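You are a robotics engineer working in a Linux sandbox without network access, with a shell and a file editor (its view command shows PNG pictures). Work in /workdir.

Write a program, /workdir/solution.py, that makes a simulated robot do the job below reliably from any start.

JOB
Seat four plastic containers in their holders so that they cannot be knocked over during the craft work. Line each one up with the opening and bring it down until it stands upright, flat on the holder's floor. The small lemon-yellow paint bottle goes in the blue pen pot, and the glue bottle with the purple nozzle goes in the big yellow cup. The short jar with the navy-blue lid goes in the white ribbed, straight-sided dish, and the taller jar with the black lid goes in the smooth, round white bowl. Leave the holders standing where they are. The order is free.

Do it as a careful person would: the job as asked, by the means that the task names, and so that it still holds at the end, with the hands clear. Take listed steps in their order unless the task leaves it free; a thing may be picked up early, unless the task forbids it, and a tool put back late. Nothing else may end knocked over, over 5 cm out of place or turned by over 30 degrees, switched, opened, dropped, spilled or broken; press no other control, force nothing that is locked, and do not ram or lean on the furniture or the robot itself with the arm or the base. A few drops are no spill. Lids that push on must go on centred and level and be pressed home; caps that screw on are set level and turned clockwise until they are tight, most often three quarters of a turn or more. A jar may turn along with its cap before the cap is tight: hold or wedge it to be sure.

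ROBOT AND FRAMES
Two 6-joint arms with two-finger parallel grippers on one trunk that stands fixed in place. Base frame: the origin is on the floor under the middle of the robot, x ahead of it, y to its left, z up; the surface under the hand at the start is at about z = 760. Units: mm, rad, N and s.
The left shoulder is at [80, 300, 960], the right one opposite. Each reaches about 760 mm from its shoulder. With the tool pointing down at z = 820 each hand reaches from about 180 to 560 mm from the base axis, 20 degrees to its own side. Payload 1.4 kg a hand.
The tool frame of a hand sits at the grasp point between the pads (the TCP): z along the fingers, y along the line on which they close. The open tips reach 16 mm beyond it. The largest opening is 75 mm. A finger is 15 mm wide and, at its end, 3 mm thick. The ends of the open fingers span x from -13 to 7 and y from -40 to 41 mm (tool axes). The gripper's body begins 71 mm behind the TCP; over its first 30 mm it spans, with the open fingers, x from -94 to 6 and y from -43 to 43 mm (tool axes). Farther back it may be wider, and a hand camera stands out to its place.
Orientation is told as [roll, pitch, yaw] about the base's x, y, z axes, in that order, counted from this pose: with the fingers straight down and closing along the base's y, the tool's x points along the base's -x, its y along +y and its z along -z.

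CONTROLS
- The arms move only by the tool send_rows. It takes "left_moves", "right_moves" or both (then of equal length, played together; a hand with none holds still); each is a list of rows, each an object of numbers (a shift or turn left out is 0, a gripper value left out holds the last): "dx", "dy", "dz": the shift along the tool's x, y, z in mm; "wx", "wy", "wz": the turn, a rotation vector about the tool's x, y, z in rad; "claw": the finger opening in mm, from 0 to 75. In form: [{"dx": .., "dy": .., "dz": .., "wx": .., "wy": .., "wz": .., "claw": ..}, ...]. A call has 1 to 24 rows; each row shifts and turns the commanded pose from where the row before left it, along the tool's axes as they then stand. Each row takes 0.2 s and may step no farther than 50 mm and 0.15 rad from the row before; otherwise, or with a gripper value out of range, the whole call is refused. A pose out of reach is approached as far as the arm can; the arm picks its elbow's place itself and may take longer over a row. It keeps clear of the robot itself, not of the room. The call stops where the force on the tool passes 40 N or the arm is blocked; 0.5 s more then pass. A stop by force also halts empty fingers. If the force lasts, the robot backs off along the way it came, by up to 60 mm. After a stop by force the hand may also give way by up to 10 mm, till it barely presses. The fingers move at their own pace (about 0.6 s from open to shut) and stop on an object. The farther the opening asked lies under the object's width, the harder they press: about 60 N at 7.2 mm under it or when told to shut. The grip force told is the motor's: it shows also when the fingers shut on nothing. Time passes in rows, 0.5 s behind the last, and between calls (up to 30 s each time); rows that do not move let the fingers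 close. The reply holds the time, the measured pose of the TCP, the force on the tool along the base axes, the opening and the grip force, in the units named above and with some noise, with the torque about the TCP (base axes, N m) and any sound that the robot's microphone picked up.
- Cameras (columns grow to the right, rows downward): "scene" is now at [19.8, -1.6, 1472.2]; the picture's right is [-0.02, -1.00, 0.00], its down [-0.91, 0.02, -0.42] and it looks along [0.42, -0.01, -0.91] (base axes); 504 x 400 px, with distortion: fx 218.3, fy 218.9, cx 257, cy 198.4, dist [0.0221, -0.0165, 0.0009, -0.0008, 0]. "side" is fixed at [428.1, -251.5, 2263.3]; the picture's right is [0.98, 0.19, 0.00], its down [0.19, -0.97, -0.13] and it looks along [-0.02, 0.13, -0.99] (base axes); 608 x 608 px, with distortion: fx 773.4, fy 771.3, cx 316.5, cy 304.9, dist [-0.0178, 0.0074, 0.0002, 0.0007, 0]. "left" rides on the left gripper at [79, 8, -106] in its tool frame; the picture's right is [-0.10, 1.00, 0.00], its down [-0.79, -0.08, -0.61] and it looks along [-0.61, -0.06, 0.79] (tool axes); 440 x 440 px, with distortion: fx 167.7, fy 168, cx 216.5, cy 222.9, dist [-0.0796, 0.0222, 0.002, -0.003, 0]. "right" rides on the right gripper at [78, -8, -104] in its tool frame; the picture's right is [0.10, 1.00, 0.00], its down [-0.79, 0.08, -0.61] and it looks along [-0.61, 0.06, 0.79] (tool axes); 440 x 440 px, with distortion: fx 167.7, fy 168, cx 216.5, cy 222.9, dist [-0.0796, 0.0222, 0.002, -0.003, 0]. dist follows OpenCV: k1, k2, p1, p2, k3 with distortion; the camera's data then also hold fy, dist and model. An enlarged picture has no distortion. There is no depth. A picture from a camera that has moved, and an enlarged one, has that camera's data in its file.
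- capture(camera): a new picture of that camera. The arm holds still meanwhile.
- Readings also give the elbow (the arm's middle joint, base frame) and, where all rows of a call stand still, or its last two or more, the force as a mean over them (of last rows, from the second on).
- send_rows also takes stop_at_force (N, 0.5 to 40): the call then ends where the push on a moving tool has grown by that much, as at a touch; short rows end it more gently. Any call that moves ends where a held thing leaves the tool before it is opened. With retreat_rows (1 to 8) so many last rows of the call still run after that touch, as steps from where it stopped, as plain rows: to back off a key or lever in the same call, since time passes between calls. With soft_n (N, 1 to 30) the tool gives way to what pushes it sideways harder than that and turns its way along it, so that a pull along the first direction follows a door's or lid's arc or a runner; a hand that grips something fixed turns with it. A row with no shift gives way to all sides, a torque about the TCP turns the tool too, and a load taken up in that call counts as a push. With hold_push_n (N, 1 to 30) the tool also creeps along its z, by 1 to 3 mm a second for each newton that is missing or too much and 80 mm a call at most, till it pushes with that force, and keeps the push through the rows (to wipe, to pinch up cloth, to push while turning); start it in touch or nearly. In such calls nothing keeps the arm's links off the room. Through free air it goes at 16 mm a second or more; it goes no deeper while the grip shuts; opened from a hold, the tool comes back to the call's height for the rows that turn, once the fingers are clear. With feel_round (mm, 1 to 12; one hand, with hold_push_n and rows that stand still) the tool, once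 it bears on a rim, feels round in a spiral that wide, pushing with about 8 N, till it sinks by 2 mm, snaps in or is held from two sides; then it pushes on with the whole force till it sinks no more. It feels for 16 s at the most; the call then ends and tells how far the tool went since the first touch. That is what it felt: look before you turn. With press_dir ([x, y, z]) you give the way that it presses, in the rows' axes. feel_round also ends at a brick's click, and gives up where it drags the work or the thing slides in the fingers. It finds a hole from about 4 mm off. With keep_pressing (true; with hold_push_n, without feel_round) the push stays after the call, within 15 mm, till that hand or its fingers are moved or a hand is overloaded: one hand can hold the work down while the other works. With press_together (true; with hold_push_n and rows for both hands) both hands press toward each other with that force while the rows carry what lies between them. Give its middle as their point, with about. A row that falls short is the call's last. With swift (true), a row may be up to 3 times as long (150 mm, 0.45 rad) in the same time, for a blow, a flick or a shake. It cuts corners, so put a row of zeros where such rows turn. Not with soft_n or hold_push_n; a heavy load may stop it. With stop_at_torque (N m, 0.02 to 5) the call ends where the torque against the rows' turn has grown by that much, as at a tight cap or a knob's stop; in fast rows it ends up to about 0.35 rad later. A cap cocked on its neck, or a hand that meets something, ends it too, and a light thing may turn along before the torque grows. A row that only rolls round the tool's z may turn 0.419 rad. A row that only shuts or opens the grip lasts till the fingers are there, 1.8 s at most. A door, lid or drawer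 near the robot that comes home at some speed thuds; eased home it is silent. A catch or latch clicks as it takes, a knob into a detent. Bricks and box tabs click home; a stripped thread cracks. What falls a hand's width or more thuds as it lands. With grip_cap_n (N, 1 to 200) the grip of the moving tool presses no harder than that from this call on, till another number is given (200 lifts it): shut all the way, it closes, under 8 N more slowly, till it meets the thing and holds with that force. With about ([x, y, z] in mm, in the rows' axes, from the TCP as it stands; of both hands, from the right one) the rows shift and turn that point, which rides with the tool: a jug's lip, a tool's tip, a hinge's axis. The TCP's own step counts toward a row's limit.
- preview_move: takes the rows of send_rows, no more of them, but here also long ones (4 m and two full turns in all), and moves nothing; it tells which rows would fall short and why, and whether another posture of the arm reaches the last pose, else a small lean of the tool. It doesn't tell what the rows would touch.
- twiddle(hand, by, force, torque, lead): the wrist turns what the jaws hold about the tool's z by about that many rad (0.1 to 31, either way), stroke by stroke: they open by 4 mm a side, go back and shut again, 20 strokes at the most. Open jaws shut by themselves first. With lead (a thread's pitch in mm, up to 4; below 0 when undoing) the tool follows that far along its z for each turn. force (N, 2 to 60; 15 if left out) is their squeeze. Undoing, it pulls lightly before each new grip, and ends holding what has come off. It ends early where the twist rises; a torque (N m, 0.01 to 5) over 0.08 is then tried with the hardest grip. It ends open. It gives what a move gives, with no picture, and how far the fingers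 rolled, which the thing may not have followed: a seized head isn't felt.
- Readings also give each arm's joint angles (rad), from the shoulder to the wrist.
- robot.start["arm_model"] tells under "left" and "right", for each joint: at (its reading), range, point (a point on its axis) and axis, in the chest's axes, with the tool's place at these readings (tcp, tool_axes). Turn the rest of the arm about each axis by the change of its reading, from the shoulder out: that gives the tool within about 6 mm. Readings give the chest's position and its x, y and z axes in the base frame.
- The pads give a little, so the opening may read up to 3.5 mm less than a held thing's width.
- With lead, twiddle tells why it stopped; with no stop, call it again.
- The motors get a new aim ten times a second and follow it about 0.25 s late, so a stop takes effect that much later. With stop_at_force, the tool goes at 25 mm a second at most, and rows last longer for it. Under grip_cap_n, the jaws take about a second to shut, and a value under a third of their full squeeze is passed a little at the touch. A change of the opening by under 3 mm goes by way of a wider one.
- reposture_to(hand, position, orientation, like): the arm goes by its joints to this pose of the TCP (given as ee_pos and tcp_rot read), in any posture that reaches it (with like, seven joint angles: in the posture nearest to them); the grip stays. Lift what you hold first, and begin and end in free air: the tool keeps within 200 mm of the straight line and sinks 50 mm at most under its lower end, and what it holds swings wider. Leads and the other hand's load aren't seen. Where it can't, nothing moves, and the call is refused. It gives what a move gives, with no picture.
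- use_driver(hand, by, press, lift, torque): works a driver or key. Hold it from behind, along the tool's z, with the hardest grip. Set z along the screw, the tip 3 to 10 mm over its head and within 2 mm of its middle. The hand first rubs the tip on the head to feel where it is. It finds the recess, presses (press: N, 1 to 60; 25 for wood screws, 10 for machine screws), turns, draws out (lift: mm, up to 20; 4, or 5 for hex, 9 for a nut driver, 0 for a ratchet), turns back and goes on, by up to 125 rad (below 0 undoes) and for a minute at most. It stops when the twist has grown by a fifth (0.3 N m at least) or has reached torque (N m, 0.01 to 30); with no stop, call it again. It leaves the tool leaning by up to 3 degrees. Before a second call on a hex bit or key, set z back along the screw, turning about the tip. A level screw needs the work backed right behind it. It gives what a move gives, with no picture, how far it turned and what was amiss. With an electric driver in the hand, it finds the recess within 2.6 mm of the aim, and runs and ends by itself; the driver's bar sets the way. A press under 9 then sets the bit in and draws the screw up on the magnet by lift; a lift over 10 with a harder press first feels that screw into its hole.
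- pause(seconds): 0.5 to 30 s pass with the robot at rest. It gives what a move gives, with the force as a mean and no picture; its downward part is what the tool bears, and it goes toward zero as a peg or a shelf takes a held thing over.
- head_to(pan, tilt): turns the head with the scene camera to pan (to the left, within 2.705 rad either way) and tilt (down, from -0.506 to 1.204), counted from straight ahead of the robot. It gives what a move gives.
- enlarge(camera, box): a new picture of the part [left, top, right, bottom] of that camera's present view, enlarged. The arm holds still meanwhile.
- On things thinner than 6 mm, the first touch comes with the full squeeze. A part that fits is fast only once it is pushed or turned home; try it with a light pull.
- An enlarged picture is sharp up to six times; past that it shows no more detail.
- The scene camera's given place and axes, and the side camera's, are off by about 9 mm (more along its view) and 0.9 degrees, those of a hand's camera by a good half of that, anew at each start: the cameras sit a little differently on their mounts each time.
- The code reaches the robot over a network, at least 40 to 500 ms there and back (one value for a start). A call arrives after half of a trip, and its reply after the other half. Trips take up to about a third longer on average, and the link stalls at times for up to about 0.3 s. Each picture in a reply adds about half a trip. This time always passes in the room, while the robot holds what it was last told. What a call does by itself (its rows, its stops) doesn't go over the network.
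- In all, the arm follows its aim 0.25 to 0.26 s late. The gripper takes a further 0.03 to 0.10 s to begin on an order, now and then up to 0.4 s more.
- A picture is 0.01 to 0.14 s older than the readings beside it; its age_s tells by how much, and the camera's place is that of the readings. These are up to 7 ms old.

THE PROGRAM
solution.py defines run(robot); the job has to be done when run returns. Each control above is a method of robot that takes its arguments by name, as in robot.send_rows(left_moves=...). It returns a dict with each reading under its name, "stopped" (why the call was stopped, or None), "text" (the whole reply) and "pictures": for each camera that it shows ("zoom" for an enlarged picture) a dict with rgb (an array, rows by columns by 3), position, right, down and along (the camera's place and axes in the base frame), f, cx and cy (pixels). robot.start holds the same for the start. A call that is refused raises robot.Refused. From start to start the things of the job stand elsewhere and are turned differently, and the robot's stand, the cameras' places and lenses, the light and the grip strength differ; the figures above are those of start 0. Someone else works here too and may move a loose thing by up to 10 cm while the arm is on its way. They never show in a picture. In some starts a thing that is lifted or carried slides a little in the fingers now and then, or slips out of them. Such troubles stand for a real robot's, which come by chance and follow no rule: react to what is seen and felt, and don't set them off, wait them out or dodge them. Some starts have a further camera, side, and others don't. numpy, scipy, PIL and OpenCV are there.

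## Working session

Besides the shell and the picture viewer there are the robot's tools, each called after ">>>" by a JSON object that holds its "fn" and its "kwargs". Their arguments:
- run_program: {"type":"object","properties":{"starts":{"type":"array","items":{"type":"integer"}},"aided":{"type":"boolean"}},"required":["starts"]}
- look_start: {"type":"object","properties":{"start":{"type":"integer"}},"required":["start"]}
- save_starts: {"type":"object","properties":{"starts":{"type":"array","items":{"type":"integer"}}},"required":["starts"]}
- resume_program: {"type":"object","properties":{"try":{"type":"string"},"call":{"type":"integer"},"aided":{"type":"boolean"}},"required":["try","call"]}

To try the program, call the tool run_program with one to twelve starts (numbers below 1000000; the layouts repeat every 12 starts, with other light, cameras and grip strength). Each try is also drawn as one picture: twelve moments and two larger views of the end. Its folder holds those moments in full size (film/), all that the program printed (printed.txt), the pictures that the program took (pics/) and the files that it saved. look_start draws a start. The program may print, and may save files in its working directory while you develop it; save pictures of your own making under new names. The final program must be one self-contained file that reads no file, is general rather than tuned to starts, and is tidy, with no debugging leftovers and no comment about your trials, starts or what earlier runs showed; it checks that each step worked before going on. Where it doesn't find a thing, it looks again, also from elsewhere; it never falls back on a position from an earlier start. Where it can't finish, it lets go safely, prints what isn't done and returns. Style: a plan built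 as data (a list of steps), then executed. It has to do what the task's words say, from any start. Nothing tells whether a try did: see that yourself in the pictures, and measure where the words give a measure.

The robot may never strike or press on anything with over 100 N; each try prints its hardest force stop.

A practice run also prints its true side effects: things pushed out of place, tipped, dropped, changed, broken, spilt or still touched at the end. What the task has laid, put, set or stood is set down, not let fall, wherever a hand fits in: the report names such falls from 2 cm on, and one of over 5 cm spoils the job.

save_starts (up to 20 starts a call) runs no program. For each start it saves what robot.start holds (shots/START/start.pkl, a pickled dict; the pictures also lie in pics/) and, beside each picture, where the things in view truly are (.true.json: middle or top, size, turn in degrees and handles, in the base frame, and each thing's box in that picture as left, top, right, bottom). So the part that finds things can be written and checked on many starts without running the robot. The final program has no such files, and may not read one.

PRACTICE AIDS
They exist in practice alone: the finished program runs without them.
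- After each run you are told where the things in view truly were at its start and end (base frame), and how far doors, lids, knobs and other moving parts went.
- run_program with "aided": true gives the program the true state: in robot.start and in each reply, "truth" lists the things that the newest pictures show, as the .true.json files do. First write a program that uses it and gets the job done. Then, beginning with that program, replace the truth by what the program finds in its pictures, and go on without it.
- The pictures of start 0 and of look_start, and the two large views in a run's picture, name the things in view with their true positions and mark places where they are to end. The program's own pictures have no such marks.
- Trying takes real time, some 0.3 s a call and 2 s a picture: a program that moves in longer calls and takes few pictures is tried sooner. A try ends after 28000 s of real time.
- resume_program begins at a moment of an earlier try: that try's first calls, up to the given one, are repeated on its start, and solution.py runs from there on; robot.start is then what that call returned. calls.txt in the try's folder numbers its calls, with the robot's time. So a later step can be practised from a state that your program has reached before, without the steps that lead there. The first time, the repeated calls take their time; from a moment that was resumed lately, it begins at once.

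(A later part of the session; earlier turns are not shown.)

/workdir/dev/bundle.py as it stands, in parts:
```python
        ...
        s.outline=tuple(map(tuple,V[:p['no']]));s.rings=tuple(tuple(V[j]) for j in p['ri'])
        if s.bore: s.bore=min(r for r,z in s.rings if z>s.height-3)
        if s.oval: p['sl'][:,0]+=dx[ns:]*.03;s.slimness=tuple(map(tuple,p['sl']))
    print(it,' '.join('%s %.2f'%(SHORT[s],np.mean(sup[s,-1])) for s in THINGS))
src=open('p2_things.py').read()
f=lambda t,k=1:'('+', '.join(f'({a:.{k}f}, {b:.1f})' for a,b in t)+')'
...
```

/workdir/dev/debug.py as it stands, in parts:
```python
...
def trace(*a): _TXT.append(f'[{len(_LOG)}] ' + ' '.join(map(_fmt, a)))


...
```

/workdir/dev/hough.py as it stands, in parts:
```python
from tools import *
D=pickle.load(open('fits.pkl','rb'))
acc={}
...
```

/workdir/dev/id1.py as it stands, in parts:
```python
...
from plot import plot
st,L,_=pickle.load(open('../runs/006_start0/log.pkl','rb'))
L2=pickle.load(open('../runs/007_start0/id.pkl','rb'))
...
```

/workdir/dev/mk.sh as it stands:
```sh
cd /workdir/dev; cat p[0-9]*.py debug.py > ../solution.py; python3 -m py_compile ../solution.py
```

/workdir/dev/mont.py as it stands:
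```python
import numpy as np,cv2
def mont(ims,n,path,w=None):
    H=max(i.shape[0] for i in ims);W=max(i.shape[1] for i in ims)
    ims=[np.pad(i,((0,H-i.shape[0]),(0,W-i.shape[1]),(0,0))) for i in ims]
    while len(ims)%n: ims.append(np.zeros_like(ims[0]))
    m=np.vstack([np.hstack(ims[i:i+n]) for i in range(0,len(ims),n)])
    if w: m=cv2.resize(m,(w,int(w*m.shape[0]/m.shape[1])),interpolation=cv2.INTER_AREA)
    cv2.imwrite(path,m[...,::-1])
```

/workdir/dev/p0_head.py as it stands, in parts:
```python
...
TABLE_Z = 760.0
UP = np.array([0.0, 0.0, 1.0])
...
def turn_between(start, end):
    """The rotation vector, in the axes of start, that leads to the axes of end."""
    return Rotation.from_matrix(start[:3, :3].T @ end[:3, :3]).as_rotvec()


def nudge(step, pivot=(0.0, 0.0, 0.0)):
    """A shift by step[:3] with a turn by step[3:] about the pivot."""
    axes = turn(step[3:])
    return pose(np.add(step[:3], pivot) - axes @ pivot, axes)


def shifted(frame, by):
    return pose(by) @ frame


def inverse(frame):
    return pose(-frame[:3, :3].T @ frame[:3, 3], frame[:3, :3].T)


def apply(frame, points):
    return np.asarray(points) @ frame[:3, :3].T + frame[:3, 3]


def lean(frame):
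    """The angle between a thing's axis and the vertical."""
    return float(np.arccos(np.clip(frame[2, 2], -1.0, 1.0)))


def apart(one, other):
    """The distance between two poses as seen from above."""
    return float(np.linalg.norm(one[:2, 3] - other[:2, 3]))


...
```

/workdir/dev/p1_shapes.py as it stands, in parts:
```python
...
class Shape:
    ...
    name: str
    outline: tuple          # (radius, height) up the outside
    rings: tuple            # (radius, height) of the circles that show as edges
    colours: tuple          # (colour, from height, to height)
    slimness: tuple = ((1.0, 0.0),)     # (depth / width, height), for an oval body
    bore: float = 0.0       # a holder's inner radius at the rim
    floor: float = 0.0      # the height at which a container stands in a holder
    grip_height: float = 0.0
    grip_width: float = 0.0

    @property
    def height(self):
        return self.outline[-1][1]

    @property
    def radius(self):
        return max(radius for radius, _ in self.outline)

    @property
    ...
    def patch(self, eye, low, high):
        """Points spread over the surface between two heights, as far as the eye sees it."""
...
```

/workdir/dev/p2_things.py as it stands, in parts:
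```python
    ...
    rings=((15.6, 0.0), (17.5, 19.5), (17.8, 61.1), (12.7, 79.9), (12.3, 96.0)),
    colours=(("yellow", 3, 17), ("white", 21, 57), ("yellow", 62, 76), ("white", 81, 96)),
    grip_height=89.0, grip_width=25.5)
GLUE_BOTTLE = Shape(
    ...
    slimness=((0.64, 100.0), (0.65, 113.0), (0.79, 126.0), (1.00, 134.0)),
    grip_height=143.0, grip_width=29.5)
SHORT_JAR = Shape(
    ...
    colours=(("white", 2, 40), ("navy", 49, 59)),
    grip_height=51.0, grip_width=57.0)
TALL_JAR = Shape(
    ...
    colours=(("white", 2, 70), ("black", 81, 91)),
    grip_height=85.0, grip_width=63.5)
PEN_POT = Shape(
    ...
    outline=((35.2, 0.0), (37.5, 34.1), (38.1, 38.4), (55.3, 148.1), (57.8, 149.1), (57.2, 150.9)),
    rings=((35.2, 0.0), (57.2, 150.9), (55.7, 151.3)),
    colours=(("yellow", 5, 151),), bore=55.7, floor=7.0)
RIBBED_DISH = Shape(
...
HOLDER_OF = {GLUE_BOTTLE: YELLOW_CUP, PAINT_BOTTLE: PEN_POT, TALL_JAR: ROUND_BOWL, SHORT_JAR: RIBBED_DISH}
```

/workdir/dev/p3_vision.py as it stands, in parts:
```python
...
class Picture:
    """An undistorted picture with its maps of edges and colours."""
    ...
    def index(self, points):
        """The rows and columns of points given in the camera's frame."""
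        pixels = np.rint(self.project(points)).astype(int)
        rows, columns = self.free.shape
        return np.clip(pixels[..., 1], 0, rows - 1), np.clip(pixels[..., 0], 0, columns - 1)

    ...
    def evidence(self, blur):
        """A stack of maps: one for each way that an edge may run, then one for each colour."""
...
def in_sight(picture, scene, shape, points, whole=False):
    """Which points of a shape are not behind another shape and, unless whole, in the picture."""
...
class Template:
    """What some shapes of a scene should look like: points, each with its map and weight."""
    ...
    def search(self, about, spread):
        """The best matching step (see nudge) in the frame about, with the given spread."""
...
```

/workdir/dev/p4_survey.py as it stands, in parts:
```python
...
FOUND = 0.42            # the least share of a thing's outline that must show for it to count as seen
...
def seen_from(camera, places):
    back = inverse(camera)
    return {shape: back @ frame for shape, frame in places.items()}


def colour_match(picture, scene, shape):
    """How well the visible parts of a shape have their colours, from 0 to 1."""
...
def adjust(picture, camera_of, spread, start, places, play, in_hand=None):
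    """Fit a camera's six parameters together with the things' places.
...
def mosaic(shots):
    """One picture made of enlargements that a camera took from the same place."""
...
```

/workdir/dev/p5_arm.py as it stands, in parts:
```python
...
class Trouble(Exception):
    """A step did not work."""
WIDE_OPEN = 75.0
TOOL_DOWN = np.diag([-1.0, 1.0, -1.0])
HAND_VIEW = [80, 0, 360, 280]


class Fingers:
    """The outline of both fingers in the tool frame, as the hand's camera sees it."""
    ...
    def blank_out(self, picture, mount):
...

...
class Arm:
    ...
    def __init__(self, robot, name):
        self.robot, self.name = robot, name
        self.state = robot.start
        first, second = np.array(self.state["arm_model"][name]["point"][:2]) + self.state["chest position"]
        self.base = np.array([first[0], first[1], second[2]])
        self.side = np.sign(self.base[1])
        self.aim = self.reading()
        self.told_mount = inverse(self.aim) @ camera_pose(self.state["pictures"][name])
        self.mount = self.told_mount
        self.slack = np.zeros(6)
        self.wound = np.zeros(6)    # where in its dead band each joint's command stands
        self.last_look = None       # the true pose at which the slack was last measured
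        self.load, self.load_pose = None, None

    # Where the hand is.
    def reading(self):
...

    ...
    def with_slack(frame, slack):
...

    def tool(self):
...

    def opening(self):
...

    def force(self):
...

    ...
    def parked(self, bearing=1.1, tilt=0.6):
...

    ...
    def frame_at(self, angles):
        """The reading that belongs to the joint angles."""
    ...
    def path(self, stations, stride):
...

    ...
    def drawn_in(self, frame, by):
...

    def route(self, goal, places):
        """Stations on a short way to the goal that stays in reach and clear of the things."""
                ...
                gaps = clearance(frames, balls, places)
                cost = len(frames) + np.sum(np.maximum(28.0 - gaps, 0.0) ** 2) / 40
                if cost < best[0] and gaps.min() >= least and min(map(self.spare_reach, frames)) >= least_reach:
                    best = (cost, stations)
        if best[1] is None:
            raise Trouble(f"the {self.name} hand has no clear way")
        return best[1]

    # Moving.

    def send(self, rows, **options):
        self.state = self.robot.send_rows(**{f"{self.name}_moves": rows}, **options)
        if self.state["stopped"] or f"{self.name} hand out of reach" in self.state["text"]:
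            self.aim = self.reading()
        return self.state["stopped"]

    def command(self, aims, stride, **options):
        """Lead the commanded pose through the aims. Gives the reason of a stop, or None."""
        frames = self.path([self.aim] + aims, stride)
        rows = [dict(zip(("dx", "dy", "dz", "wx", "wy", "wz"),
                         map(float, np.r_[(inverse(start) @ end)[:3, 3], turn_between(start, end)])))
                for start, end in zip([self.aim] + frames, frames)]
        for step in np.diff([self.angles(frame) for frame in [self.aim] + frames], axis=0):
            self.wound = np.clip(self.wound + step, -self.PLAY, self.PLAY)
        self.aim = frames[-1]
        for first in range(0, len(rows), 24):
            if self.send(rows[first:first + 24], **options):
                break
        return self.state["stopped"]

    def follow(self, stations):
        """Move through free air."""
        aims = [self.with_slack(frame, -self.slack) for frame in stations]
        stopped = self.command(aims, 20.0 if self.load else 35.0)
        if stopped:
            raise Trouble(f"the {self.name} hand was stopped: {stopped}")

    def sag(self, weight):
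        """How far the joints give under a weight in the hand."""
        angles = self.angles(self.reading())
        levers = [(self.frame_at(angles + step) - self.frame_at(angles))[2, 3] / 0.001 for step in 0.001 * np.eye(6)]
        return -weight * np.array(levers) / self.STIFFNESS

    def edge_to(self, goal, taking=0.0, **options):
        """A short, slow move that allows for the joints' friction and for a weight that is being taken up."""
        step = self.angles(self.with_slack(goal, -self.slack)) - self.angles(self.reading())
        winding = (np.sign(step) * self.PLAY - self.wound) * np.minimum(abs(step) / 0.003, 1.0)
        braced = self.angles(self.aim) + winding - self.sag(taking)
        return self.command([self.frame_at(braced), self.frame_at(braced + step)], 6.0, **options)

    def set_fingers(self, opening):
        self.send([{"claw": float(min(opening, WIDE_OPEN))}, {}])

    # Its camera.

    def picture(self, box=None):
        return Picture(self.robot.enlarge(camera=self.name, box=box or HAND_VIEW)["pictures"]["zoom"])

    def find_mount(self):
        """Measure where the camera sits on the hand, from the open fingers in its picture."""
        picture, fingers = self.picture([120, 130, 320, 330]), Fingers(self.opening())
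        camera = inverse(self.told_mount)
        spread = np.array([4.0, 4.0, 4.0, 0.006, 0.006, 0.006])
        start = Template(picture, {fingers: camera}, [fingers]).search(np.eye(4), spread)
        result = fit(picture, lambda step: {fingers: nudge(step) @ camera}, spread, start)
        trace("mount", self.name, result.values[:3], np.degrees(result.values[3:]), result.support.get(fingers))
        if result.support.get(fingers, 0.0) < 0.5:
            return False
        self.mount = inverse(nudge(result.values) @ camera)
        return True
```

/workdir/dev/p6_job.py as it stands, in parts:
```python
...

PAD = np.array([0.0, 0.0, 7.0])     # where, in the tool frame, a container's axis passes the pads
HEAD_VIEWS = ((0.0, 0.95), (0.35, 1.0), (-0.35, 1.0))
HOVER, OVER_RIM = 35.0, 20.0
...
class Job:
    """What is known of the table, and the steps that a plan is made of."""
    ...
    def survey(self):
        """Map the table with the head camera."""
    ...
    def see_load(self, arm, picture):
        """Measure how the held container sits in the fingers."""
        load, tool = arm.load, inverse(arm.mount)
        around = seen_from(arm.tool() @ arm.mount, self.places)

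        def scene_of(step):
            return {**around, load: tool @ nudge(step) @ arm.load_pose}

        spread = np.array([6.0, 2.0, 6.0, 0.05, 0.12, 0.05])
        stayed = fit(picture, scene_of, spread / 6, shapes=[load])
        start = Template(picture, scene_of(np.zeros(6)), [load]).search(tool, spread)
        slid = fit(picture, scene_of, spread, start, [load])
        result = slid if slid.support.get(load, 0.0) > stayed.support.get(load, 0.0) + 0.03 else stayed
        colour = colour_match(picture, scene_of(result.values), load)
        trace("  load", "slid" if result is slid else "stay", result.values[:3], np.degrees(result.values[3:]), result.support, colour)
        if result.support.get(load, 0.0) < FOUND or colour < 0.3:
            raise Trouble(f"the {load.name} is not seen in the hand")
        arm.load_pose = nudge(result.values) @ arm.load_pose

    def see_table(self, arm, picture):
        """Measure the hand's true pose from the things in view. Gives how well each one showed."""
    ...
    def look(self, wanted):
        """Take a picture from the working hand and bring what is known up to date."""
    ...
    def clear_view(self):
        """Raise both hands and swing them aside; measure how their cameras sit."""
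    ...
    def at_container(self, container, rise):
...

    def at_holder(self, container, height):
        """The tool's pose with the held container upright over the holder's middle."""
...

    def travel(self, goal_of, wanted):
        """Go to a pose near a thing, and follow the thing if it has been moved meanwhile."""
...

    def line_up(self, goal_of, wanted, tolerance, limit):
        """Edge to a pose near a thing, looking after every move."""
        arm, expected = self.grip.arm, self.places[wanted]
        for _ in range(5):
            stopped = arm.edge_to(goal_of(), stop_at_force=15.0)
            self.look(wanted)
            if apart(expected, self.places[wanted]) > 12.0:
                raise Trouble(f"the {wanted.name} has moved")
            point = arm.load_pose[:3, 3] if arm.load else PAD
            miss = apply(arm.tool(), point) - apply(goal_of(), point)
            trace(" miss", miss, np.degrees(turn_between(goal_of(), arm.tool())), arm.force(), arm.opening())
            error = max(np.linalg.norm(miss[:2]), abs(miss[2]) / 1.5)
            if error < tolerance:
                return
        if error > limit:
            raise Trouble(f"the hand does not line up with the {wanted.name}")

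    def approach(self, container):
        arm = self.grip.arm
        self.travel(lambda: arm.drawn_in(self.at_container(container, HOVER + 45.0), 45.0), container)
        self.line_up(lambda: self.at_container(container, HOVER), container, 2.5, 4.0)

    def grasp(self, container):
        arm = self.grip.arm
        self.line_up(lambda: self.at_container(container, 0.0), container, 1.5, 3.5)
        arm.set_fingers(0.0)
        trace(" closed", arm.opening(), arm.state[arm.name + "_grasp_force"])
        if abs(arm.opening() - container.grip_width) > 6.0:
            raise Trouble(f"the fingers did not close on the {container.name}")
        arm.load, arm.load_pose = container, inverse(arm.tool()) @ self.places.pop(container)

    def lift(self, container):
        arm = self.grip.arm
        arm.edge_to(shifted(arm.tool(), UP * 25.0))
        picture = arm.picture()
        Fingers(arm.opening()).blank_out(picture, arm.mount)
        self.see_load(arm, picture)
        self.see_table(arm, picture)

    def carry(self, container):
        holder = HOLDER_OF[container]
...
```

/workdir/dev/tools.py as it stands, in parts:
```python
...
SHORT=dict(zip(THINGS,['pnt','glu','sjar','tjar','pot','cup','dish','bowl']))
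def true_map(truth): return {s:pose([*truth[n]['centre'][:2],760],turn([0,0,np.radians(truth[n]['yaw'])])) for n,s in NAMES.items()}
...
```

View /workdir/v/a.png

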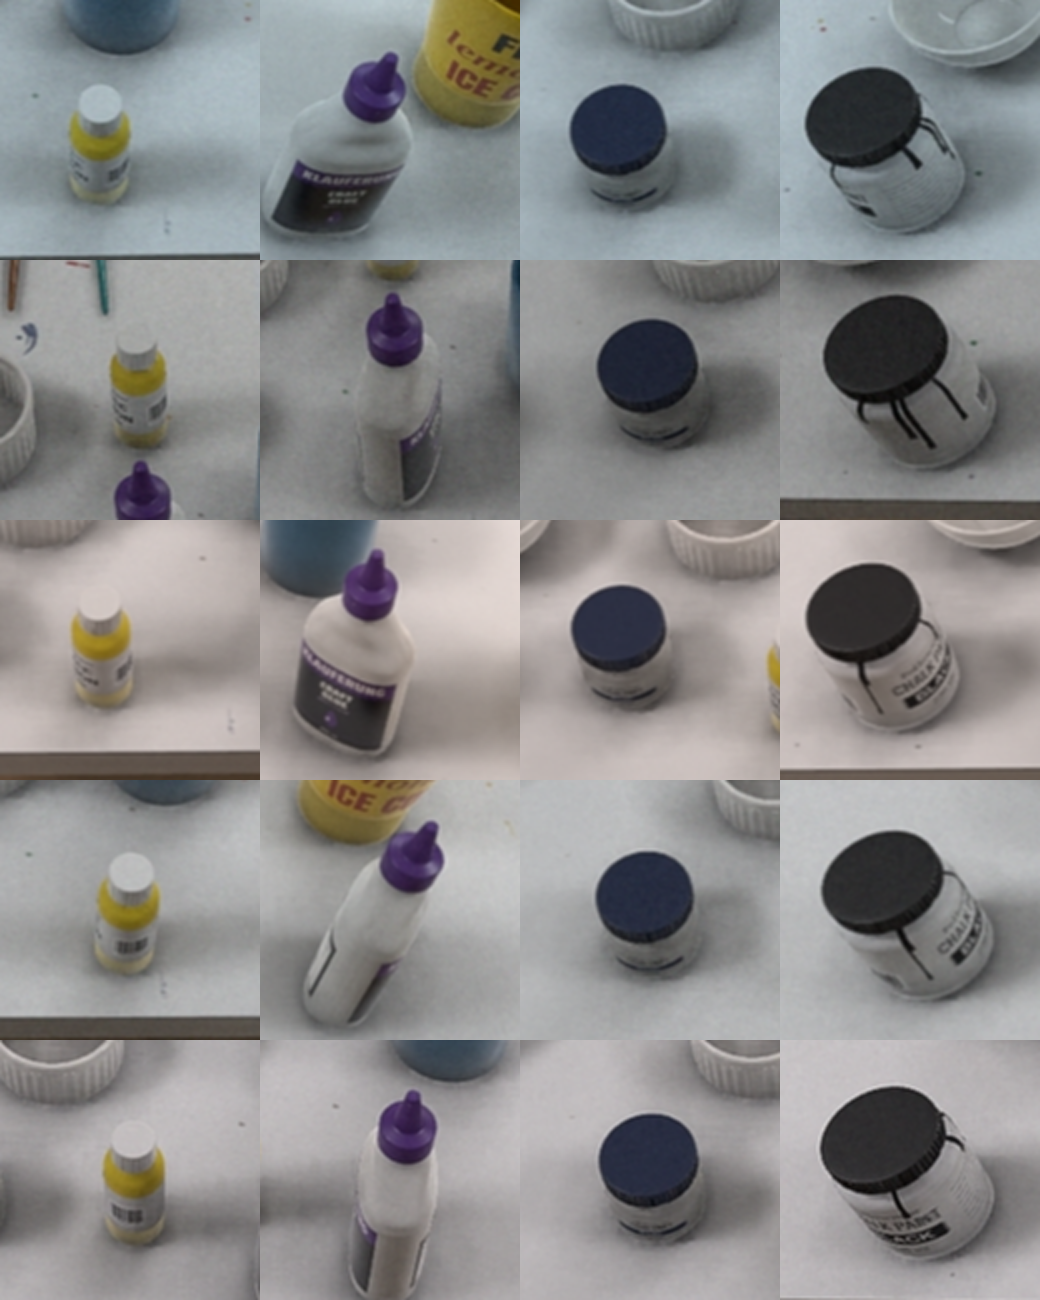

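```bash
cd /workdir/dev; cat > col.py <<'E'
from tools import *
np.set_printoptions(precision=2)
S={v:k for k,v in SHORT.items()}
out={}
def note(tag,pic,scene):
    for s in scene:
        for c,lo,hi in s.colours:
            p=s.patch(inverse(scene[s])[:3,3],lo,hi);p=apply(scene[s],p[in_sight(pic,scene,s,p)])
            if len(p)>=10: out.setdefault((SHORT[s],c,lo),{}).setdefault(tag,[]).append(np.r_[np.median(pic.rgb[pic.index(p)]+.02,0),pic.evidence(2)[8+pic.COLOURS.index(c)][pic.index(p)].mean()])
for r in ['005_start5','005_start8','005_start10','005_start11','006_start0']:
    st,L,F=pickle.load(open(f'../runs/{r}/log.pkl','rb'))
    Sh=[x[2]['pictures']['zoom'] for x in L if x[0]=='enlarge' and x[1]['camera']=='scene']
    pic=Picture(mosaic(Sh[:3]));T=true_map({t['name']:t for t in st['truth']})
    sp=np.array([8,8,8,.015,.015,.015]);cam=lambda c:pic.camera@inverse(nudge(c))
    s0=Template(pic,seen_from(pic.camera,T),T).search(np.eye(4),sp)
    c,pl,su=adjust(pic,cam,sp,s0,T,.5);print(r,{SHORT[k]:round(v,2) for k,v in su.items()})
    note(r[4:],pic,seen_from(cam(c),pl))
    for n,free,sc,su in F[6::3]:
        pic=Picture(L[n-1][2]['pictures']['zoom']);pic.free=np.unpackbits(free).reshape(440,440)
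        note('hand0',pic,{S[k]:v for k,v in sc.items()})
for i,(shot,free,sc,su) in enumerate(pickle.load(open('fits.pkl','rb'))):
    if i%2: continue
    pic=Picture(shot);pic.free=free;note('hand%d'%(1+i//16),pic,{S[k]:v for k,v in sc.items()})
for k,v in out.items():
    print(k)
    print('   '+' | '.join('r%.2f g/r%.2f b/g%.2f m%.2f'%(m[0],m[1]/m[0],m[2]/m[1],m[3]) for m in [np.median(a,0) for a in v.values()]))
E
python3 col.py
```

```text
005_start5 {'pnt': 0.66, 'glu': 0.64, 'sjar': 0.74, 'tjar': 0.79, 'pot': 0.67, 'cup': 0.61, 'dish': 0.73, 'bowl': 0.69}
005_start8 {'pnt': 0.64, 'glu': 0.66, 'sjar': 0.76, 'tjar': 0.78, 'pot': 0.61, 'cup': 0.62, 'dish': 0.72, 'bowl': 0.71}
005_start10 {'pnt': 0.61, 'glu': 0.73, 'sjar': 0.83, 'tjar': 0.78, 'pot': 0.69, 'cup': 0.64, 'dish': 0.74, 'bowl': 0.74}
005_start11 {'pnt': 0.65, 'glu': 0.63, 'sjar': 0.75, 'tjar': 0.8, 'pot': 0.64, 'cup': 0.63, 'dish': 0.7, 'bowl': 0.74}
006_start0 {'pnt': 0.65, 'glu': 0.7, 'sjar': 0.79, 'tjar': 0.83, 'pot': 0.7, 'cup': 0.64, 'dish': 0.76, 'bowl': 0.76}
('pnt', 'yellow', 3)
   r0.66 g/r0.98 b/g0.87 m0.00 | r0.63 g/r0.95 b/g0.78 m0.03 | r0.65 g/r0.94 b/g0.85 m0.00 | r0.68 g/r0.98 b/g0.83 m0.00 | r0.54 g/r0.96 b/g0.90 m0.00 | r0.72 g/r0.94 b/g0.83 m0.02 | r0.59 g/r0.91 b/g0.60 m0.44 | r0.73 g/r0.95 b/g0.81 m0.04 | r0.68 g/r0.94 b/g0.69 m0.40
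('pnt', 'white', 21)
   r0.62 g/r1.00 b/g0.91 m0.88 | r0.65 g/r1.00 b/g0.97 m0.91 | r0.60 g/r0.99 b/g0.94 m0.88 | r0.68 g/r0.96 b/g0.94 m0.84 | r0.54 g/r0.99 b/g0.92 m0.86 | r0.67 g/r0.98 b/g0.94 m0.92 | r0.72 g/r0.99 b/g0.98 m0.96 | r0.73 g/r0.99 b/g0.97 m0.94 | r0.69 g/r0.99 b/g0.98 m0.97
('pnt', 'yellow', 62)
   r0.77 g/r0.89 b/g0.40 m0.75 | r0.78 g/r0.89 b/g0.37 m0.78 | r0.74 g/r0.91 b/g0.39 m0.74 | r0.76 g/r0.90 b/g0.37 m0.75 | r0.73 g/r0.89 b/g0.39 m0.80 | r0.84 g/r0.88 b/g0.32 m0.95 | r0.69 g/r0.88 b/g0.34 m0.90 | r0.85 g/r0.89 b/g0.35 m0.89 | r0.81 g/r0.88 b/g0.34 m0.92
('pnt', 'white', 81)
   r0.97 g/r1.00 b/g1.00 m0.95 | r1.00 g/r1.00 b/g1.00 m0.97 | r0.95 g/r1.00 b/g0.99 m0.95 | r0.97 g/r1.00 b/g0.99 m0.96 | r0.99 g/r1.00 b/g1.00 m0.97 | r1.05 g/r1.00 b/g1.00 m0.99 | r0.91 g/r0.99 b/g0.99 m0.99 | r1.04 g/r1.00 b/g1.00 m1.00 | r0.97 g/r1.00 b/g1.00 m0.98
('glu', 'white', 108)
   r0.81 g/r0.99 b/g1.00 m0.99 | r0.78 g/r1.00 b/g0.98 m0.98 | r0.78 g/r0.98 b/g0.96 m0.98 | r0.77 g/r0.99 b/g0.98 m0.98 | r0.78 g/r0.99 b/g0.98 m0.97 | r0.81 g/r1.00 b/g0.99 m0.99 | r0.76 g/r0.97 b/g0.97 m0.98 | r0.84 g/r0.99 b/g0.98 m1.00 | r0.90 g/r0.99 b/g0.99 m0.96 | r0.77 g/r0.98 b/g0.96 m0.95
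('glu', 'purple', 136)
   r0.34 g/r0.73 b/g1.90 m0.77 | r0.36 g/r0.71 b/g1.82 m0.81 | r0.38 g/r0.74 b/g1.69 m0.73 | r0.34 g/r0.74 b/g1.70 m0.72 | r0.37 g/r0.73 b/g1.76 m0.81 | r0.17 g/r0.81 b/g1.27 m0.38 | r0.34 g/r0.70 b/g1.83 m0.85 | r0.35 g/r0.73 b/g1.74 m0.71 | r0.43 g/r0.70 b/g1.83 m0.76 | r0.35 g/r0.73 b/g1.70 m0.61
('sjar', 'white', 2)
   r0.52 g/r1.00 b/g0.98 m0.93 | r0.45 g/r1.00 b/g0.98 m0.85 | r0.47 g/r0.99 b/g0.98 m0.87 | r0.53 g/r0.99 b/g0.99 m0.91 | r0.50 g/r0.99 b/g0.98 m0.90 | r0.50 g/r0.99 b/g0.97 m0.94 | r0.55 g/r0.99 b/g0.98 m0.93 | r0.55 g/r0.99 b/g0.98 m0.91 | r0.57 g/r0.99 b/g0.98 m0.96 | r0.55 g/r1.00 b/g0.98 m0.94
('sjar', 'navy', 49)
   r0.22 g/r1.15 b/g1.39 m0.97 | r0.21 g/r1.14 b/g1.41 m0.96 | r0.22 g/r1.12 b/g1.38 m0.95 | r0.22 g/r1.13 b/g1.38 m0.96 | r0.22 g/r1.13 b/g1.38 m0.97 | r0.29 g/r1.07 b/g1.26 m0.91 | r0.25 g/r1.12 b/g1.37 m0.95 | r0.48 g/r1.03 b/g1.07 m0.19 | r0.25 g/r1.13 b/g1.39 m0.94 | r0.41 g/r1.04 b/g1.12 m0.37
('tjar', 'white', 2)
   r0.59 g/r1.01 b/g0.99 m0.99 | r0.58 g/r0.98 b/g0.98 m0.95 | r0.56 g/r0.97 b/g0.97 m0.98 | r0.64 g/r1.00 b/g0.98 m1.00 | r0.58 g/r0.99 b/g0.99 m0.94 | r0.61 g/r0.99 b/g1.00 m0.96 | r0.56 g/r0.99 b/g0.98 m0.91 | r0.61 g/r0.99 b/g0.97 m0.91 | r0.62 g/r1.00 b/g1.00 m0.98 | r0.65 g/r0.99 b/g0.98 m0.98
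('tjar', 'black', 81)
   r0.23 g/r1.02 b/g1.03 m0.99 | r0.23 g/r0.99 b/g1.03 m1.00 | r0.23 g/r0.98 b/g1.02 m0.99 | r0.24 g/r1.00 b/g1.02 m0.99 | r0.25 g/r0.99 b/g1.02 m0.99 | r0.47 g/r0.99 b/g1.01 m0.36 | r0.36 g/r0.99 b/g1.00 m0.90 | r0.22 g/r1.00 b/g1.02 m1.00 | r0.35 g/r1.00 b/g1.02 m0.84 | r0.24 g/r0.99 b/g1.00 m0.98
('pot', 'blue', 15)
   r0.25 g/r1.40 b/g1.21 m0.61 | r0.22 g/r1.38 b/g1.17 m0.61 | r0.24 g/r1.35 b/g1.18 m0.64 | r0.24 g/r1.45 b/g1.20 m0.63 | r0.25 g/r1.41 b/g1.20 m0.64 | r0.25 g/r1.41 b/g1.23 m0.83 | r0.23 g/r1.48 b/g1.21 m0.73 | r0.24 g/r1.45 b/g1.21 m0.73 | r0.24 g/r1.41 b/g1.17 m0.65 | r0.22 g/r1.46 b/g1.20 m0.73
('cup', 'yellow', 5)
   r0.70 g/r0.76 b/g0.36 m0.77 | r0.70 g/r0.76 b/g0.37 m0.78 | r0.68 g/r0.76 b/g0.21 m0.77 | r0.71 g/r0.76 b/g0.32 m0.78 | r0.73 g/r0.78 b/g0.41 m0.78 | r0.76 g/r0.84 b/g0.64 m0.47 | r0.70 g/r0.77 b/g0.31 m0.81 | r0.77 g/r0.76 b/g0.26 m0.84 | r0.88 g/r0.80 b/g0.48 m0.71 | r0.72 g/r0.78 b/g0.27 m0.82
('dish', 'white', 10)
   r0.56 g/r1.00 b/g0.99 m0.97 | r0.57 g/r0.98 b/g0.97 m0.96 | r0.57 g/r0.98 b/g0.97 m0.97 | r0.57 g/r0.98 b/g0.98 m0.96 | r0.58 g/r0.99 b/g0.98 m0.99 | r0.67 g/r0.98 b/g0.99 m0.99 | r0.61 g/r0.99 b/g0.97 m1.00 | r0.66 g/r0.98 b/g0.98 m0.99 | r0.61 g/r0.99 b/g0.98 m0.99 | r0.64 g/r0.98 b/g0.97 m0.99
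('bowl', 'white', 30)
   r0.77 g/r1.00 b/g0.98 m1.00 | r0.76 g/r1.00 b/g0.98 m1.00 | r0.75 g/r0.99 b/g0.98 m1.00 | r0.77 g/r0.99 b/g0.98 m1.00 | r0.78 g/r0.99 b/g0.98 m1.00 | r0.82 g/r0.99 b/g0.98 m1.00 | r0.73 g/r0.99 b/g0.98 m1.00 | r0.81 g/r0.99 b/g0.98 m1.00 | r0.80 g/r0.99 b/g0.99 m1.00 | r0.81 g/r0.99 b/g0.98 m1.00
```

```bash
cd /workdir/dev; python3 - <<'E'
s=open('p2_things.py').read()
s=s.replace('("yellow", 3, 17), ','')
s=s.replace('grip_width=25.5)','grip_width=25.5, weight=0.7)').replace('grip_width=29.5)','grip_width=29.5, weight=2.5)').replace('grip_width=57.0)','grip_width=57.0, weight=1.2)').replace('grip_width=63.5)','grip_width=63.5, weight=2.5)')
s=s.replace('rings=((35.2, 0.0), (57.2, 150.9), (55.7, 151.3))','rings=((35.2, 0.0), (38.1, 38.4), (57.8, 149.1), (52.5, 149.0))').replace('bore=55.7, floor=7.0','bore=52.5, floor=36.0')
open('p2_things.py','w').write(s)
s=open('p1_shapes.py').read()
s=s.replace('''    grip_width: float = 0.0
''','''    grip_width: float = 0.0
    weight: float = 0.0     # N
''')
open('p1_shapes.py','w').write(s)
s=open('p5_arm.py').read()
a=s.index('    # Moving.');b=s.index('    # Its camera.')
s=s[:a]+'''    # Moving.

    def sag(self, angles, weight):
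        """How far the joints give under a weight in the hand."""
        levers = [(self.frame_at(angles + step) - self.frame_at(angles))[2, 3] / 0.001 for step in 0.001 * np.eye(6)]
        return -weight * np.array(levers) / self.STIFFNESS

    def send(self, rows, **options):
        self.state = self.robot.send_rows(**{f"{self.name}_moves": rows}, **options)
        stopped = self.state["stopped"]
        if stopped or f"{self.name} hand out of reach" in self.state["text"]:
            self.aim = self.reading()
        if self.load and self.opening() < self.held_at / 2:
            lost, self.load = self.load, None
            raise Trouble(f"the {lost.name} slipped out of the fingers")
        if stopped:
            raise Trouble(f"the {self.name} hand was stopped: {stopped}")

    def command(self, aims, stride, **options):
        """Lead the commanded pose through the aims."""
        frames = [self.aim] + self.path([self.aim] + aims, stride)
        for first in range(0, len(frames) - 1, 24):
            rows = []
            for start, end in zip(frames[first:first + 24], frames[first + 1:]):
                step = np.r_[(inverse(start) @ end)[:3, 3], turn_between(start, end)]
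                rows.append(dict(zip(("dx", "dy", "dz", "wx", "wy", "wz"), map(float, step))))
                self.wound = np.clip(self.wound + self.angles(end) - self.angles(start), -self.PLAY, self.PLAY)
                self.aim = end
            self.send(rows, **options)

    def follow(self, stations):
        """Move through free air."""
        weight = self.load.weight if self.load else 0.0
        postures = [self.angles(self.with_slack(frame, -self.slack)) for frame in stations]
        self.command([self.frame_at(angles - self.sag(angles, weight)) for angles in postures],
                     20.0 if self.load else 35.0)

    def edge_to(self, goal, taking=0.0):
        """A short, slow move that allows for the joints' friction and for a weight that is being taken up."""
        angles = self.angles(self.reading())
        step = self.angles(self.with_slack(goal, -self.slack)) - angles
        winding = (np.sign(step) * self.PLAY - self.wound) * np.minimum(abs(step) / 0.003, 1.0)
        braced = self.angles(self.aim) + winding - self.sag(angles, taking)
        self.command([self.frame_at(braced), self.frame_at(braced + step)], 6.0, stop_at_force=20.0)

    def miss(self, goal):
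        """How far the pads, or the foot of what they hold, are from where the goal would put them."""
        point = self.load_pose[:3, 3] if self.load else PAD
        return float(np.linalg.norm((apply(self.tool(), point) - apply(goal, point)) * [1.0, 1.0, 0.5]))

    def settle_at(self, goal, tolerance):
        for _ in range(4):
            self.edge_to(goal)
            trace("   edge", (self.tool() - goal)[:3, 3], np.degrees(turn_between(goal, self.tool())), self.miss(goal))
            if self.miss(goal) < tolerance:
                break

    def set_fingers(self, opening):
        self.send([{"claw": float(min(opening, WIDE_OPEN))}, {}])

'''+s[b:]
s=s.replace('''HAND_VIEW = [80, 0, 360, 280]
''','''HAND_VIEW = [80, 0, 360, 280]
PAD = np.array([0.0, 0.0, 7.0])     # where, in the tool frame, a container's axis passes the pads
''').replace('''        self.load, self.load_pose = None, None
''','''        self.load, self.load_pose, self.held_at = None, None, 0.0
''')
open('p5_arm.py','w').write(s)

s=open('p6_job.py').read()
s=s.replace('''PAD = np.array([0.0, 0.0, 7.0])     # where, in the tool frame, a container's axis passes the pads
''','')
s=s.replace('''        colour = colour_match(picture, scene_of(result.values), load)
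''','').replace('result.support, colour)','result.support)').replace(' < FOUND or colour < 0.3:',' < FOUND:')
a=s.index('    def line_up(self')
s=s[:a]+'''    def line_up(self, goal_of, wanted, tolerance, limit):
        """Edge to a pose near a thing, looking after every move."""
        arm, expected = self.grip.arm, self.places[wanted]
        for _ in range(4):
            arm.settle_at(goal_of(), tolerance)
            self.look(wanted)
            if apart(expected, self.places[wanted]) > 12.0:
                raise Trouble(f"the {wanted.name} has moved")
            trace(" miss", (arm.tool() - goal_of())[:3, 3], np.degrees(turn_between(goal_of(), arm.tool())), arm.miss(goal_of()), arm.force(), arm.opening())
            if arm.miss(goal_of()) < 1.3 * tolerance:
                return
        if arm.miss(goal_of()) > limit:
            raise Trouble(f"the hand does not line up with the {wanted.name}")

    def approach(self, container):
        arm = self.grip.arm
        self.travel(lambda: arm.drawn_in(self.at_container(container, HOVER + 45.0), 45.0), container)
        self.line_up(lambda: self.at_container(container, HOVER), container, 2.0, 4.0)

    def grasp(self, container):
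        arm = self.grip.arm
        self.line_up(lambda: self.at_container(container, 0.0), container, 1.2, 3.5)
        arm.set_fingers(0.0)
        trace(" closed", arm.opening(), arm.state[arm.name + "_grasp_force"])
        if abs(arm.opening() - container.grip_width) > 6.0:
            raise Trouble(f"the fingers did not close on the {container.name}")
        arm.load, arm.held_at = container, arm.opening()
        arm.load_pose = inverse(arm.tool()) @ self.places.pop(container)

    def lift(self, container):
        arm = self.grip.arm
        arm.edge_to(shifted(arm.tool(), UP * 25.0), taking=container.weight)
        picture = arm.picture()
        Fingers(arm.opening()).blank_out(picture, arm.mount)
        self.see_load(arm, picture)
        self.see_table(arm, picture)

    def carry(self, container):
        holder = HOLDER_OF[container]
        self.travel(lambda: self.at_holder(container, holder.height + OVER_RIM), holder)
        self.line_up(lambda: self.at_holder(container, holder.height + 10.0), holder, 2.0, 5.0)

    def lower(self, container):
        arm, holder = self.grip.arm, HOLDER_OF[container]
        for height in np.arange(holder.floor + 12.0, holder.height - 10.0, 45.0)[::-1]:
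            self.line_up(lambda: self.at_holder(container, height), holder, 1.5, 5.0)
        heights = [(arm.tool() @ arm.load_pose)[2, 3] - TABLE_Z]
        while len(heights) < 3 or heights[-3] - heights[-1] > 2.0:
            arm.edge_to(self.at_holder(container, heights[-1] - 3.0))
            heights.append((arm.tool() @ arm.load_pose)[2, 3] - TABLE_Z)
            trace("  probe", (arm.tool() @ arm.load_pose)[:3, 3] - self.places[holder][:3, 3], (arm.aim - arm.reading())[:3, 3], arm.force())
            if len(heights) > 14:
                raise Trouble(f"the {container.name} does not meet the floor")
        angles = arm.angles(arm.reading())
        arm.command([arm.frame_at(angles + arm.sag(angles, 1.5))], 4.0)
        trace("  press", (arm.tool() @ arm.load_pose)[:3, 3] - self.places[holder][:3, 3], (arm.aim - arm.reading())[:3, 3], arm.force())
        arm.command([arm.reading()], 4.0)
        self.look(holder)
        trace("  rest", (arm.tool() @ arm.load_pose)[:3, 3] - self.places[holder][:3, 3], np.degrees(lean(arm.tool() @ arm.load_pose)), arm.force())

    def release(self, container):
        arm = self.grip.arm
        self.places[container] = arm.tool() @ arm.load_pose
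        arm.load = None
        arm.set_fingers(container.grip_width + 14.0)
        arm.edge_to(shifted(arm.tool(), UP * 40.0))
        self.look(HOLDER_OF[container])

    def withdraw(self, container):
        arm = self.grip.arm
        arm.set_fingers(WIDE_OPEN)
        arm.follow(arm.route(arm.parked(), self.places))


def run(robot):
    job = Job(robot)
    job.clear_view()
    for container in HOLDER_OF:
        job.survey()
        try:
            for step in ("choose_grip", "approach", "grasp", "lift", "carry", "lower", "release", "withdraw"):
                trace(step.upper(), container)
                getattr(job, step)(container)
        except Trouble as e:
            print(step, e); trace("TROUBLE", e)
            arm = job.grip.arm
            arm.picture()
            if arm.load:
                return
            arm.set_fingers(WIDE_OPEN)
            arm.edge_to(arm.drawn_in(shifted(arm.tool(), UP * 40.0), 5.0))
            job.withdraw(container)
    job.survey()
'''
open('p6_job.py','w').write(s)
E
cat > getfits.py <<'E'
# getfits.py out.pkl stride run...
from tools import *
D=[]
for r in sys.argv[3:]:
    st,L,F=pickle.load(open(r+'/log.pkl','rb'))
    F=[f for f in F if f[2]]
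    for n,free,sc,su in F[len(D)%int(sys.argv[2])::int(sys.argv[2])]:
        shot=L[n-1][2]['pictures']['zoom']
        if L[n-1][1]['camera']=='scene': continue
        D.append((shot,np.unpackbits(free)[:shot['rgb'][...,0].size].reshape(shot['rgb'].shape[:2]),sc,su))
pickle.dump(D,open(sys.argv[1],'wb'));print(len(D))
E
python3 getfits.py f6.pkl 1 ../runs/006_start0; cp p2_things.py p2.bak; python3 bundle.py fits.pkl f6.pkl; sh mk.sh
```

```text
24
0 pnt 0.72 glu 0.67 sjar 0.75 tjar 0.75 pot 0.76 cup 0.65 dish 0.63 bowl 0.63
1 pnt 0.72 glu 0.70 sjar 0.75 tjar 0.76 pot 0.75 cup 0.68 dish 0.64 bowl 0.63
2 pnt 0.72 glu 0.71 sjar 0.75 tjar 0.76 pot 0.76 cup 0.73 dish 0.65 bowl 0.64
3 pnt 0.73 glu 0.72 sjar 0.75 tjar 0.77 pot 0.76 cup 0.75 dish 0.66 bowl 0.65
4 pnt 0.73 glu 0.72 sjar 0.75 tjar 0.77 pot 0.76 cup 0.76 dish 0.67 bowl 0.65
5 pnt 0.73 glu 0.72 sjar 0.75 tjar 0.77 pot 0.76 cup 0.76 dish 0.67 bowl 0.65
6 pnt 0.73 glu 0.72 sjar 0.75 tjar 0.77 pot 0.76 cup 0.76 dish 0.67 bowl 0.65
pnt ((15.5, 0.0), (17.6, 3.5), (17.6, 67.6), (15.9, 73.6), (11.1, 78.4), (12.8, 79.9), (12.3, 96.0)) 
    ((15.5, 0.0), (17.6, 19.7), (17.8, 61.2), (12.8, 79.9), (12.3, 96.0)) [0.49, 0.7, 0.9, 0.76, 0.83]
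glu ((31.4, 0.0), (34.1, 4.5), (34.1, 90.7), (32.2, 100.3), (24.3, 111.4), (15.7, 123.9), (13.9, 132.6), (14.4, 132.9), (14.3, 148.0), (7.1, 150.9), (3.2, 174.5)) 
    ((31.4, 0.0), (14.4, 132.9), (14.3, 148.0), (3.2, 174.5)) [0.57, 0.89, 0.69, 0.72]
((0.64, 100.0), (0.70, 113.0), (0.89, 126.0), (1.00, 134.0))
sjar ((26.5, 0.0), (28.9, 3.0), (28.5, 35.4), (24.7, 46.4), (28.4, 47.1), (27.8, 59.0)) 
    ((26.5, 0.0), (28.4, 47.1), (27.8, 59.0)) [0.33, 0.82, 0.82]
tjar ((31.2, 0.0), (34.2, 4.6), (34.5, 66.7), (29.2, 78.5), (31.5, 79.2), (31.1, 91.0)) 
    ((31.2, 0.0), (31.5, 79.2), (31.1, 91.0)) [0.62, 0.85, 0.8]
pot ((38.2, 0.0), (38.6, 2.7), (38.8, 98.0)) 
    ((38.2, 0.0), (38.8, 98.0), (36.3, 98.4)) [0.71, 0.75, 0.78]
cup ((35.4, 0.0), (36.7, 34.4), (37.4, 37.7), (55.1, 148.0), (57.5, 149.5), (57.2, 150.9)) 
    ((35.4, 0.0), (37.4, 37.7), (57.5, 149.5), (52.9, 147.5)) [0.85, 0.64, 0.77, 0.73]
dish ((41.0, 0.0), (43.0, 4.1), (43.7, 37.9), (45.6, 42.1), (43.5, 45.7)) 
    ((41.0, 0.0), (43.5, 45.7), (40.7, 47.2)) [0.5, 0.6, 0.86]
bowl ((23.0, 0.0), (25.3, 4.6), (37.9, 14.0), (47.9, 26.5), (53.5, 40.3), (54.4, 50.0)) 
    ((54.4, 50.0), (51.7, 50.7), (23.0, 9.2)) [0.62, 0.69, 0.56]
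```

```bash
cd /workdir/dev; sed -i 's/z>s.height-3/z>s.height-7/' bundle.py; sed -i 's/bore=57.5/bore=52.9/' p2_things.py; grep -n bore p2_things.py; sh mk.sh
```

```text
30:    colours=(("blue", 15, 98),), bore=36.3, floor=7.0)
35:    colours=(("yellow", 5, 151),), bore=52.9, floor=36.0)
40:    colours=(("white", 10, 46),), bore=40.7, floor=11.0)
45:    colours=(("white", 30, 50),), bore=51.7, floor=11.0)
```

>>> {"fn": "run_program", "kwargs": {"starts": [0,3], "aided": true}}

```text
start 0: the program ran to its end; ended at 62 s after 32 calls; force stops 0; side effects: wood glue is still touched; picture: runs/010_start0/film.png
truly, at the start (base frame, mm): paint bottle middle [423.0, 22.0, 806.0], turned 131.0 degrees; pen pot middle [552.0, -121.0, 809.0], turned 76.0 degrees; blue paint jar middle [430.0, 130.0, 788.0], turned -90.0 degrees; mixing dish middle [549.0, 76.0, 783.0], turned 47.0 degrees; glue bottle middle [390.0, -71.0, 847.0], turned 177.0 degrees; yellow cup middle [514.0, -398.0, 835.0], turned 78.0 degrees; black paint jar middle [408.0, 361.0, 804.0], turned -92.0 degrees; bead bowl middle [575.0, 293.0, 785.0], turned -85.0 degrees; black paint lid middle [408.0, 361.0, 845.0], turned -92.0 degrees; blue paint lid middle [430.0, 130.0, 813.0], turned -90.0 degrees; bottle cap middle [423.0, 22.0, 848.0], turned 131.0 degrees; small wooden heart middle [679.0, 410.0, 763.0], turned -80.0 degrees; pine plaque middle [730.0, 270.0, 766.0], turned -90.0 degrees; wooden star middle [743.0, 476.0, 763.0], turned -70.0 degrees; fine brush middle [749.0, 141.0, 764.0], turned -2.0 degrees; slatted wooden heart middle [829.0, -218.0, 764.0], turned 154.0 degrees
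truly, at the end (base frame, mm): paint bottle middle [423.0, 22.0, 806.0], turned 131.0 degrees; pen pot middle [552.0, -121.0, 809.0], turned 76.0 degrees; blue paint jar middle [430.0, 130.0, 788.0], turned -90.0 degrees; mixing dish middle [549.0, 76.0, 783.0], turned 47.0 degrees; glue bottle middle [523.0, -407.0, 1014.0], turned 129.0 degrees; yellow cup middle [514.0, -398.0, 835.0], turned 78.0 degrees; black paint jar middle [408.0, 361.0, 804.0], turned -92.0 degrees; bead bowl middle [575.0, 293.0, 785.0], turned -85.0 degrees; black paint lid middle [408.0, 361.0, 845.0], turned -92.0 degrees
carry the yellow cup is not where it was

start 3: the program ran to its end; ended at 346 s after 197 calls; force stops 0; side effects: none; picture: runs/010_start3/film.png
truly, at the start (base frame, mm): paint bottle middle [441.0, 8.0, 806.0], turned -36.0 degrees; pen pot middle [592.0, -109.0, 809.0], turned 48.0 degrees; blue paint jar middle [480.0, 130.0, 788.0], turned -90.0 degrees; mixing dish middle [624.0, 110.0, 783.0], turned -127.0 degrees; glue bottle middle [573.0, -228.0, 847.0], turned -148.0 degrees; yellow cup middle [549.0, -379.0, 835.0], turned -173.0 degrees; black paint jar middle [481.0, 395.0, 804.0], turned -51.0 degrees; bead bowl middle [487.0, 269.0, 785.0], turned -175.0 degrees; black paint lid middle [481.0, 395.0, 845.0], turned -51.0 degrees; blue paint lid middle [480.0, 130.0, 813.0], turned -90.0 degrees; bottle cap middle [441.0, 8.0, 848.0], turned -36.0 degrees; small wooden heart middle [729.0, 410.0, 763.0], turned -80.0 degrees; pine plaque middle [780.0, 270.0, 766.0], turned -90.0 degrees; wooden star middle [793.0, 476.0, 763.0], turned -70.0 degrees
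truly, at the end (base frame, mm): paint bottle middle [581.0, -114.0, 810.0], turned -55.0 degrees; pen pot middle [592.0, -110.0, 809.0], turned 48.0 degrees; blue paint jar middle [620.0, 111.0, 796.0], turned -88.0 degrees; mixing dish middle [624.0, 110.0, 783.0], turned -127.0 degrees; glue bottle middle [558.0, -379.0, 883.0], turned -164.0 degrees; yellow cup middle [558.0, -378.0, 835.0], turned -175.0 degrees; black paint jar middle [487.0, 269.0, 818.0], turned -68.0 degrees; bead bowl middle [487.0, 269.0, 785.0], turned -175.0 degrees; black paint lid middle [487.0, 269.0, 859.0], turned -68.0 degrees
```

```bash
cd /workdir; grep -v -e "  table" -e "  load st" -e "edge" runs/010_start0/trace.txt | cut -c1-170
```

```text
[2] mount left [-0.5 -1.7  6.5] [-0.6 -0.3 -0.3] 0.89
[4] mount right [ 5.4  2.7 15.6] [-0.1 -0.4 -0.2] 0.87
[8] survey -3.26 [-0.6 -0.7] cup=0.72 glu=0.67 pot=0.65 tjar=0.84 bowl=0.77 dish=0.77 sjar=0.78 pnt=0.62
[8]   at cup=[ 516.2 -414. ] glu=[391.8 -81.1] pot=[ 555.4 -133.3] tjar=[412.7 352.4] bowl=[580.1 282.6] dish=[552.  65.] sjar=[433.3 120.6] pnt=[425.7  12.1]
[8] CHOOSE_GRIP glu
[8] grip right [40.  0.  0.] 4.63
[8] APPROACH glu
[14]  miss [ 2.8 -1.5 -1.6] [ 0.3 -0.1  0.3] 3.34 [-2.9 -2.7 -1.4] 75.00
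[17]  miss [-0.9  0.8 -0.7] [-0.2  0.1 -0.1] 1.28 [3.1 2.8 0.7] 75.00
[17] GRASP glu
[20]  miss [ 0.6 -1.7 -0. ] [ 0.1 -0.1 -0.2] 1.85 [ 3.7  3.3 -0.6] 75.00
[25]  miss [ 0.5 -0.1  0.3] [ 0.3 -0.  -0. ] 0.59 [0.6 1.3 0.4] 75.00
[26]       TRUE glu [390.0, -71.0, 848.0] 0
[26]  closed 28.80 60.10
[26] LIFT glu
[27]       TRUE glu [389.0, -72.0, 872.0] 0
[28] CARRY glu
[29]       TRUE glu [518.0, -331.0, 1042.0] 0
[30]       TRUE glu [523.0, -407.0, 1014.0] 1
[31]   relocated cup None
[31] TROUBLE the yellow cup is not where it was
```

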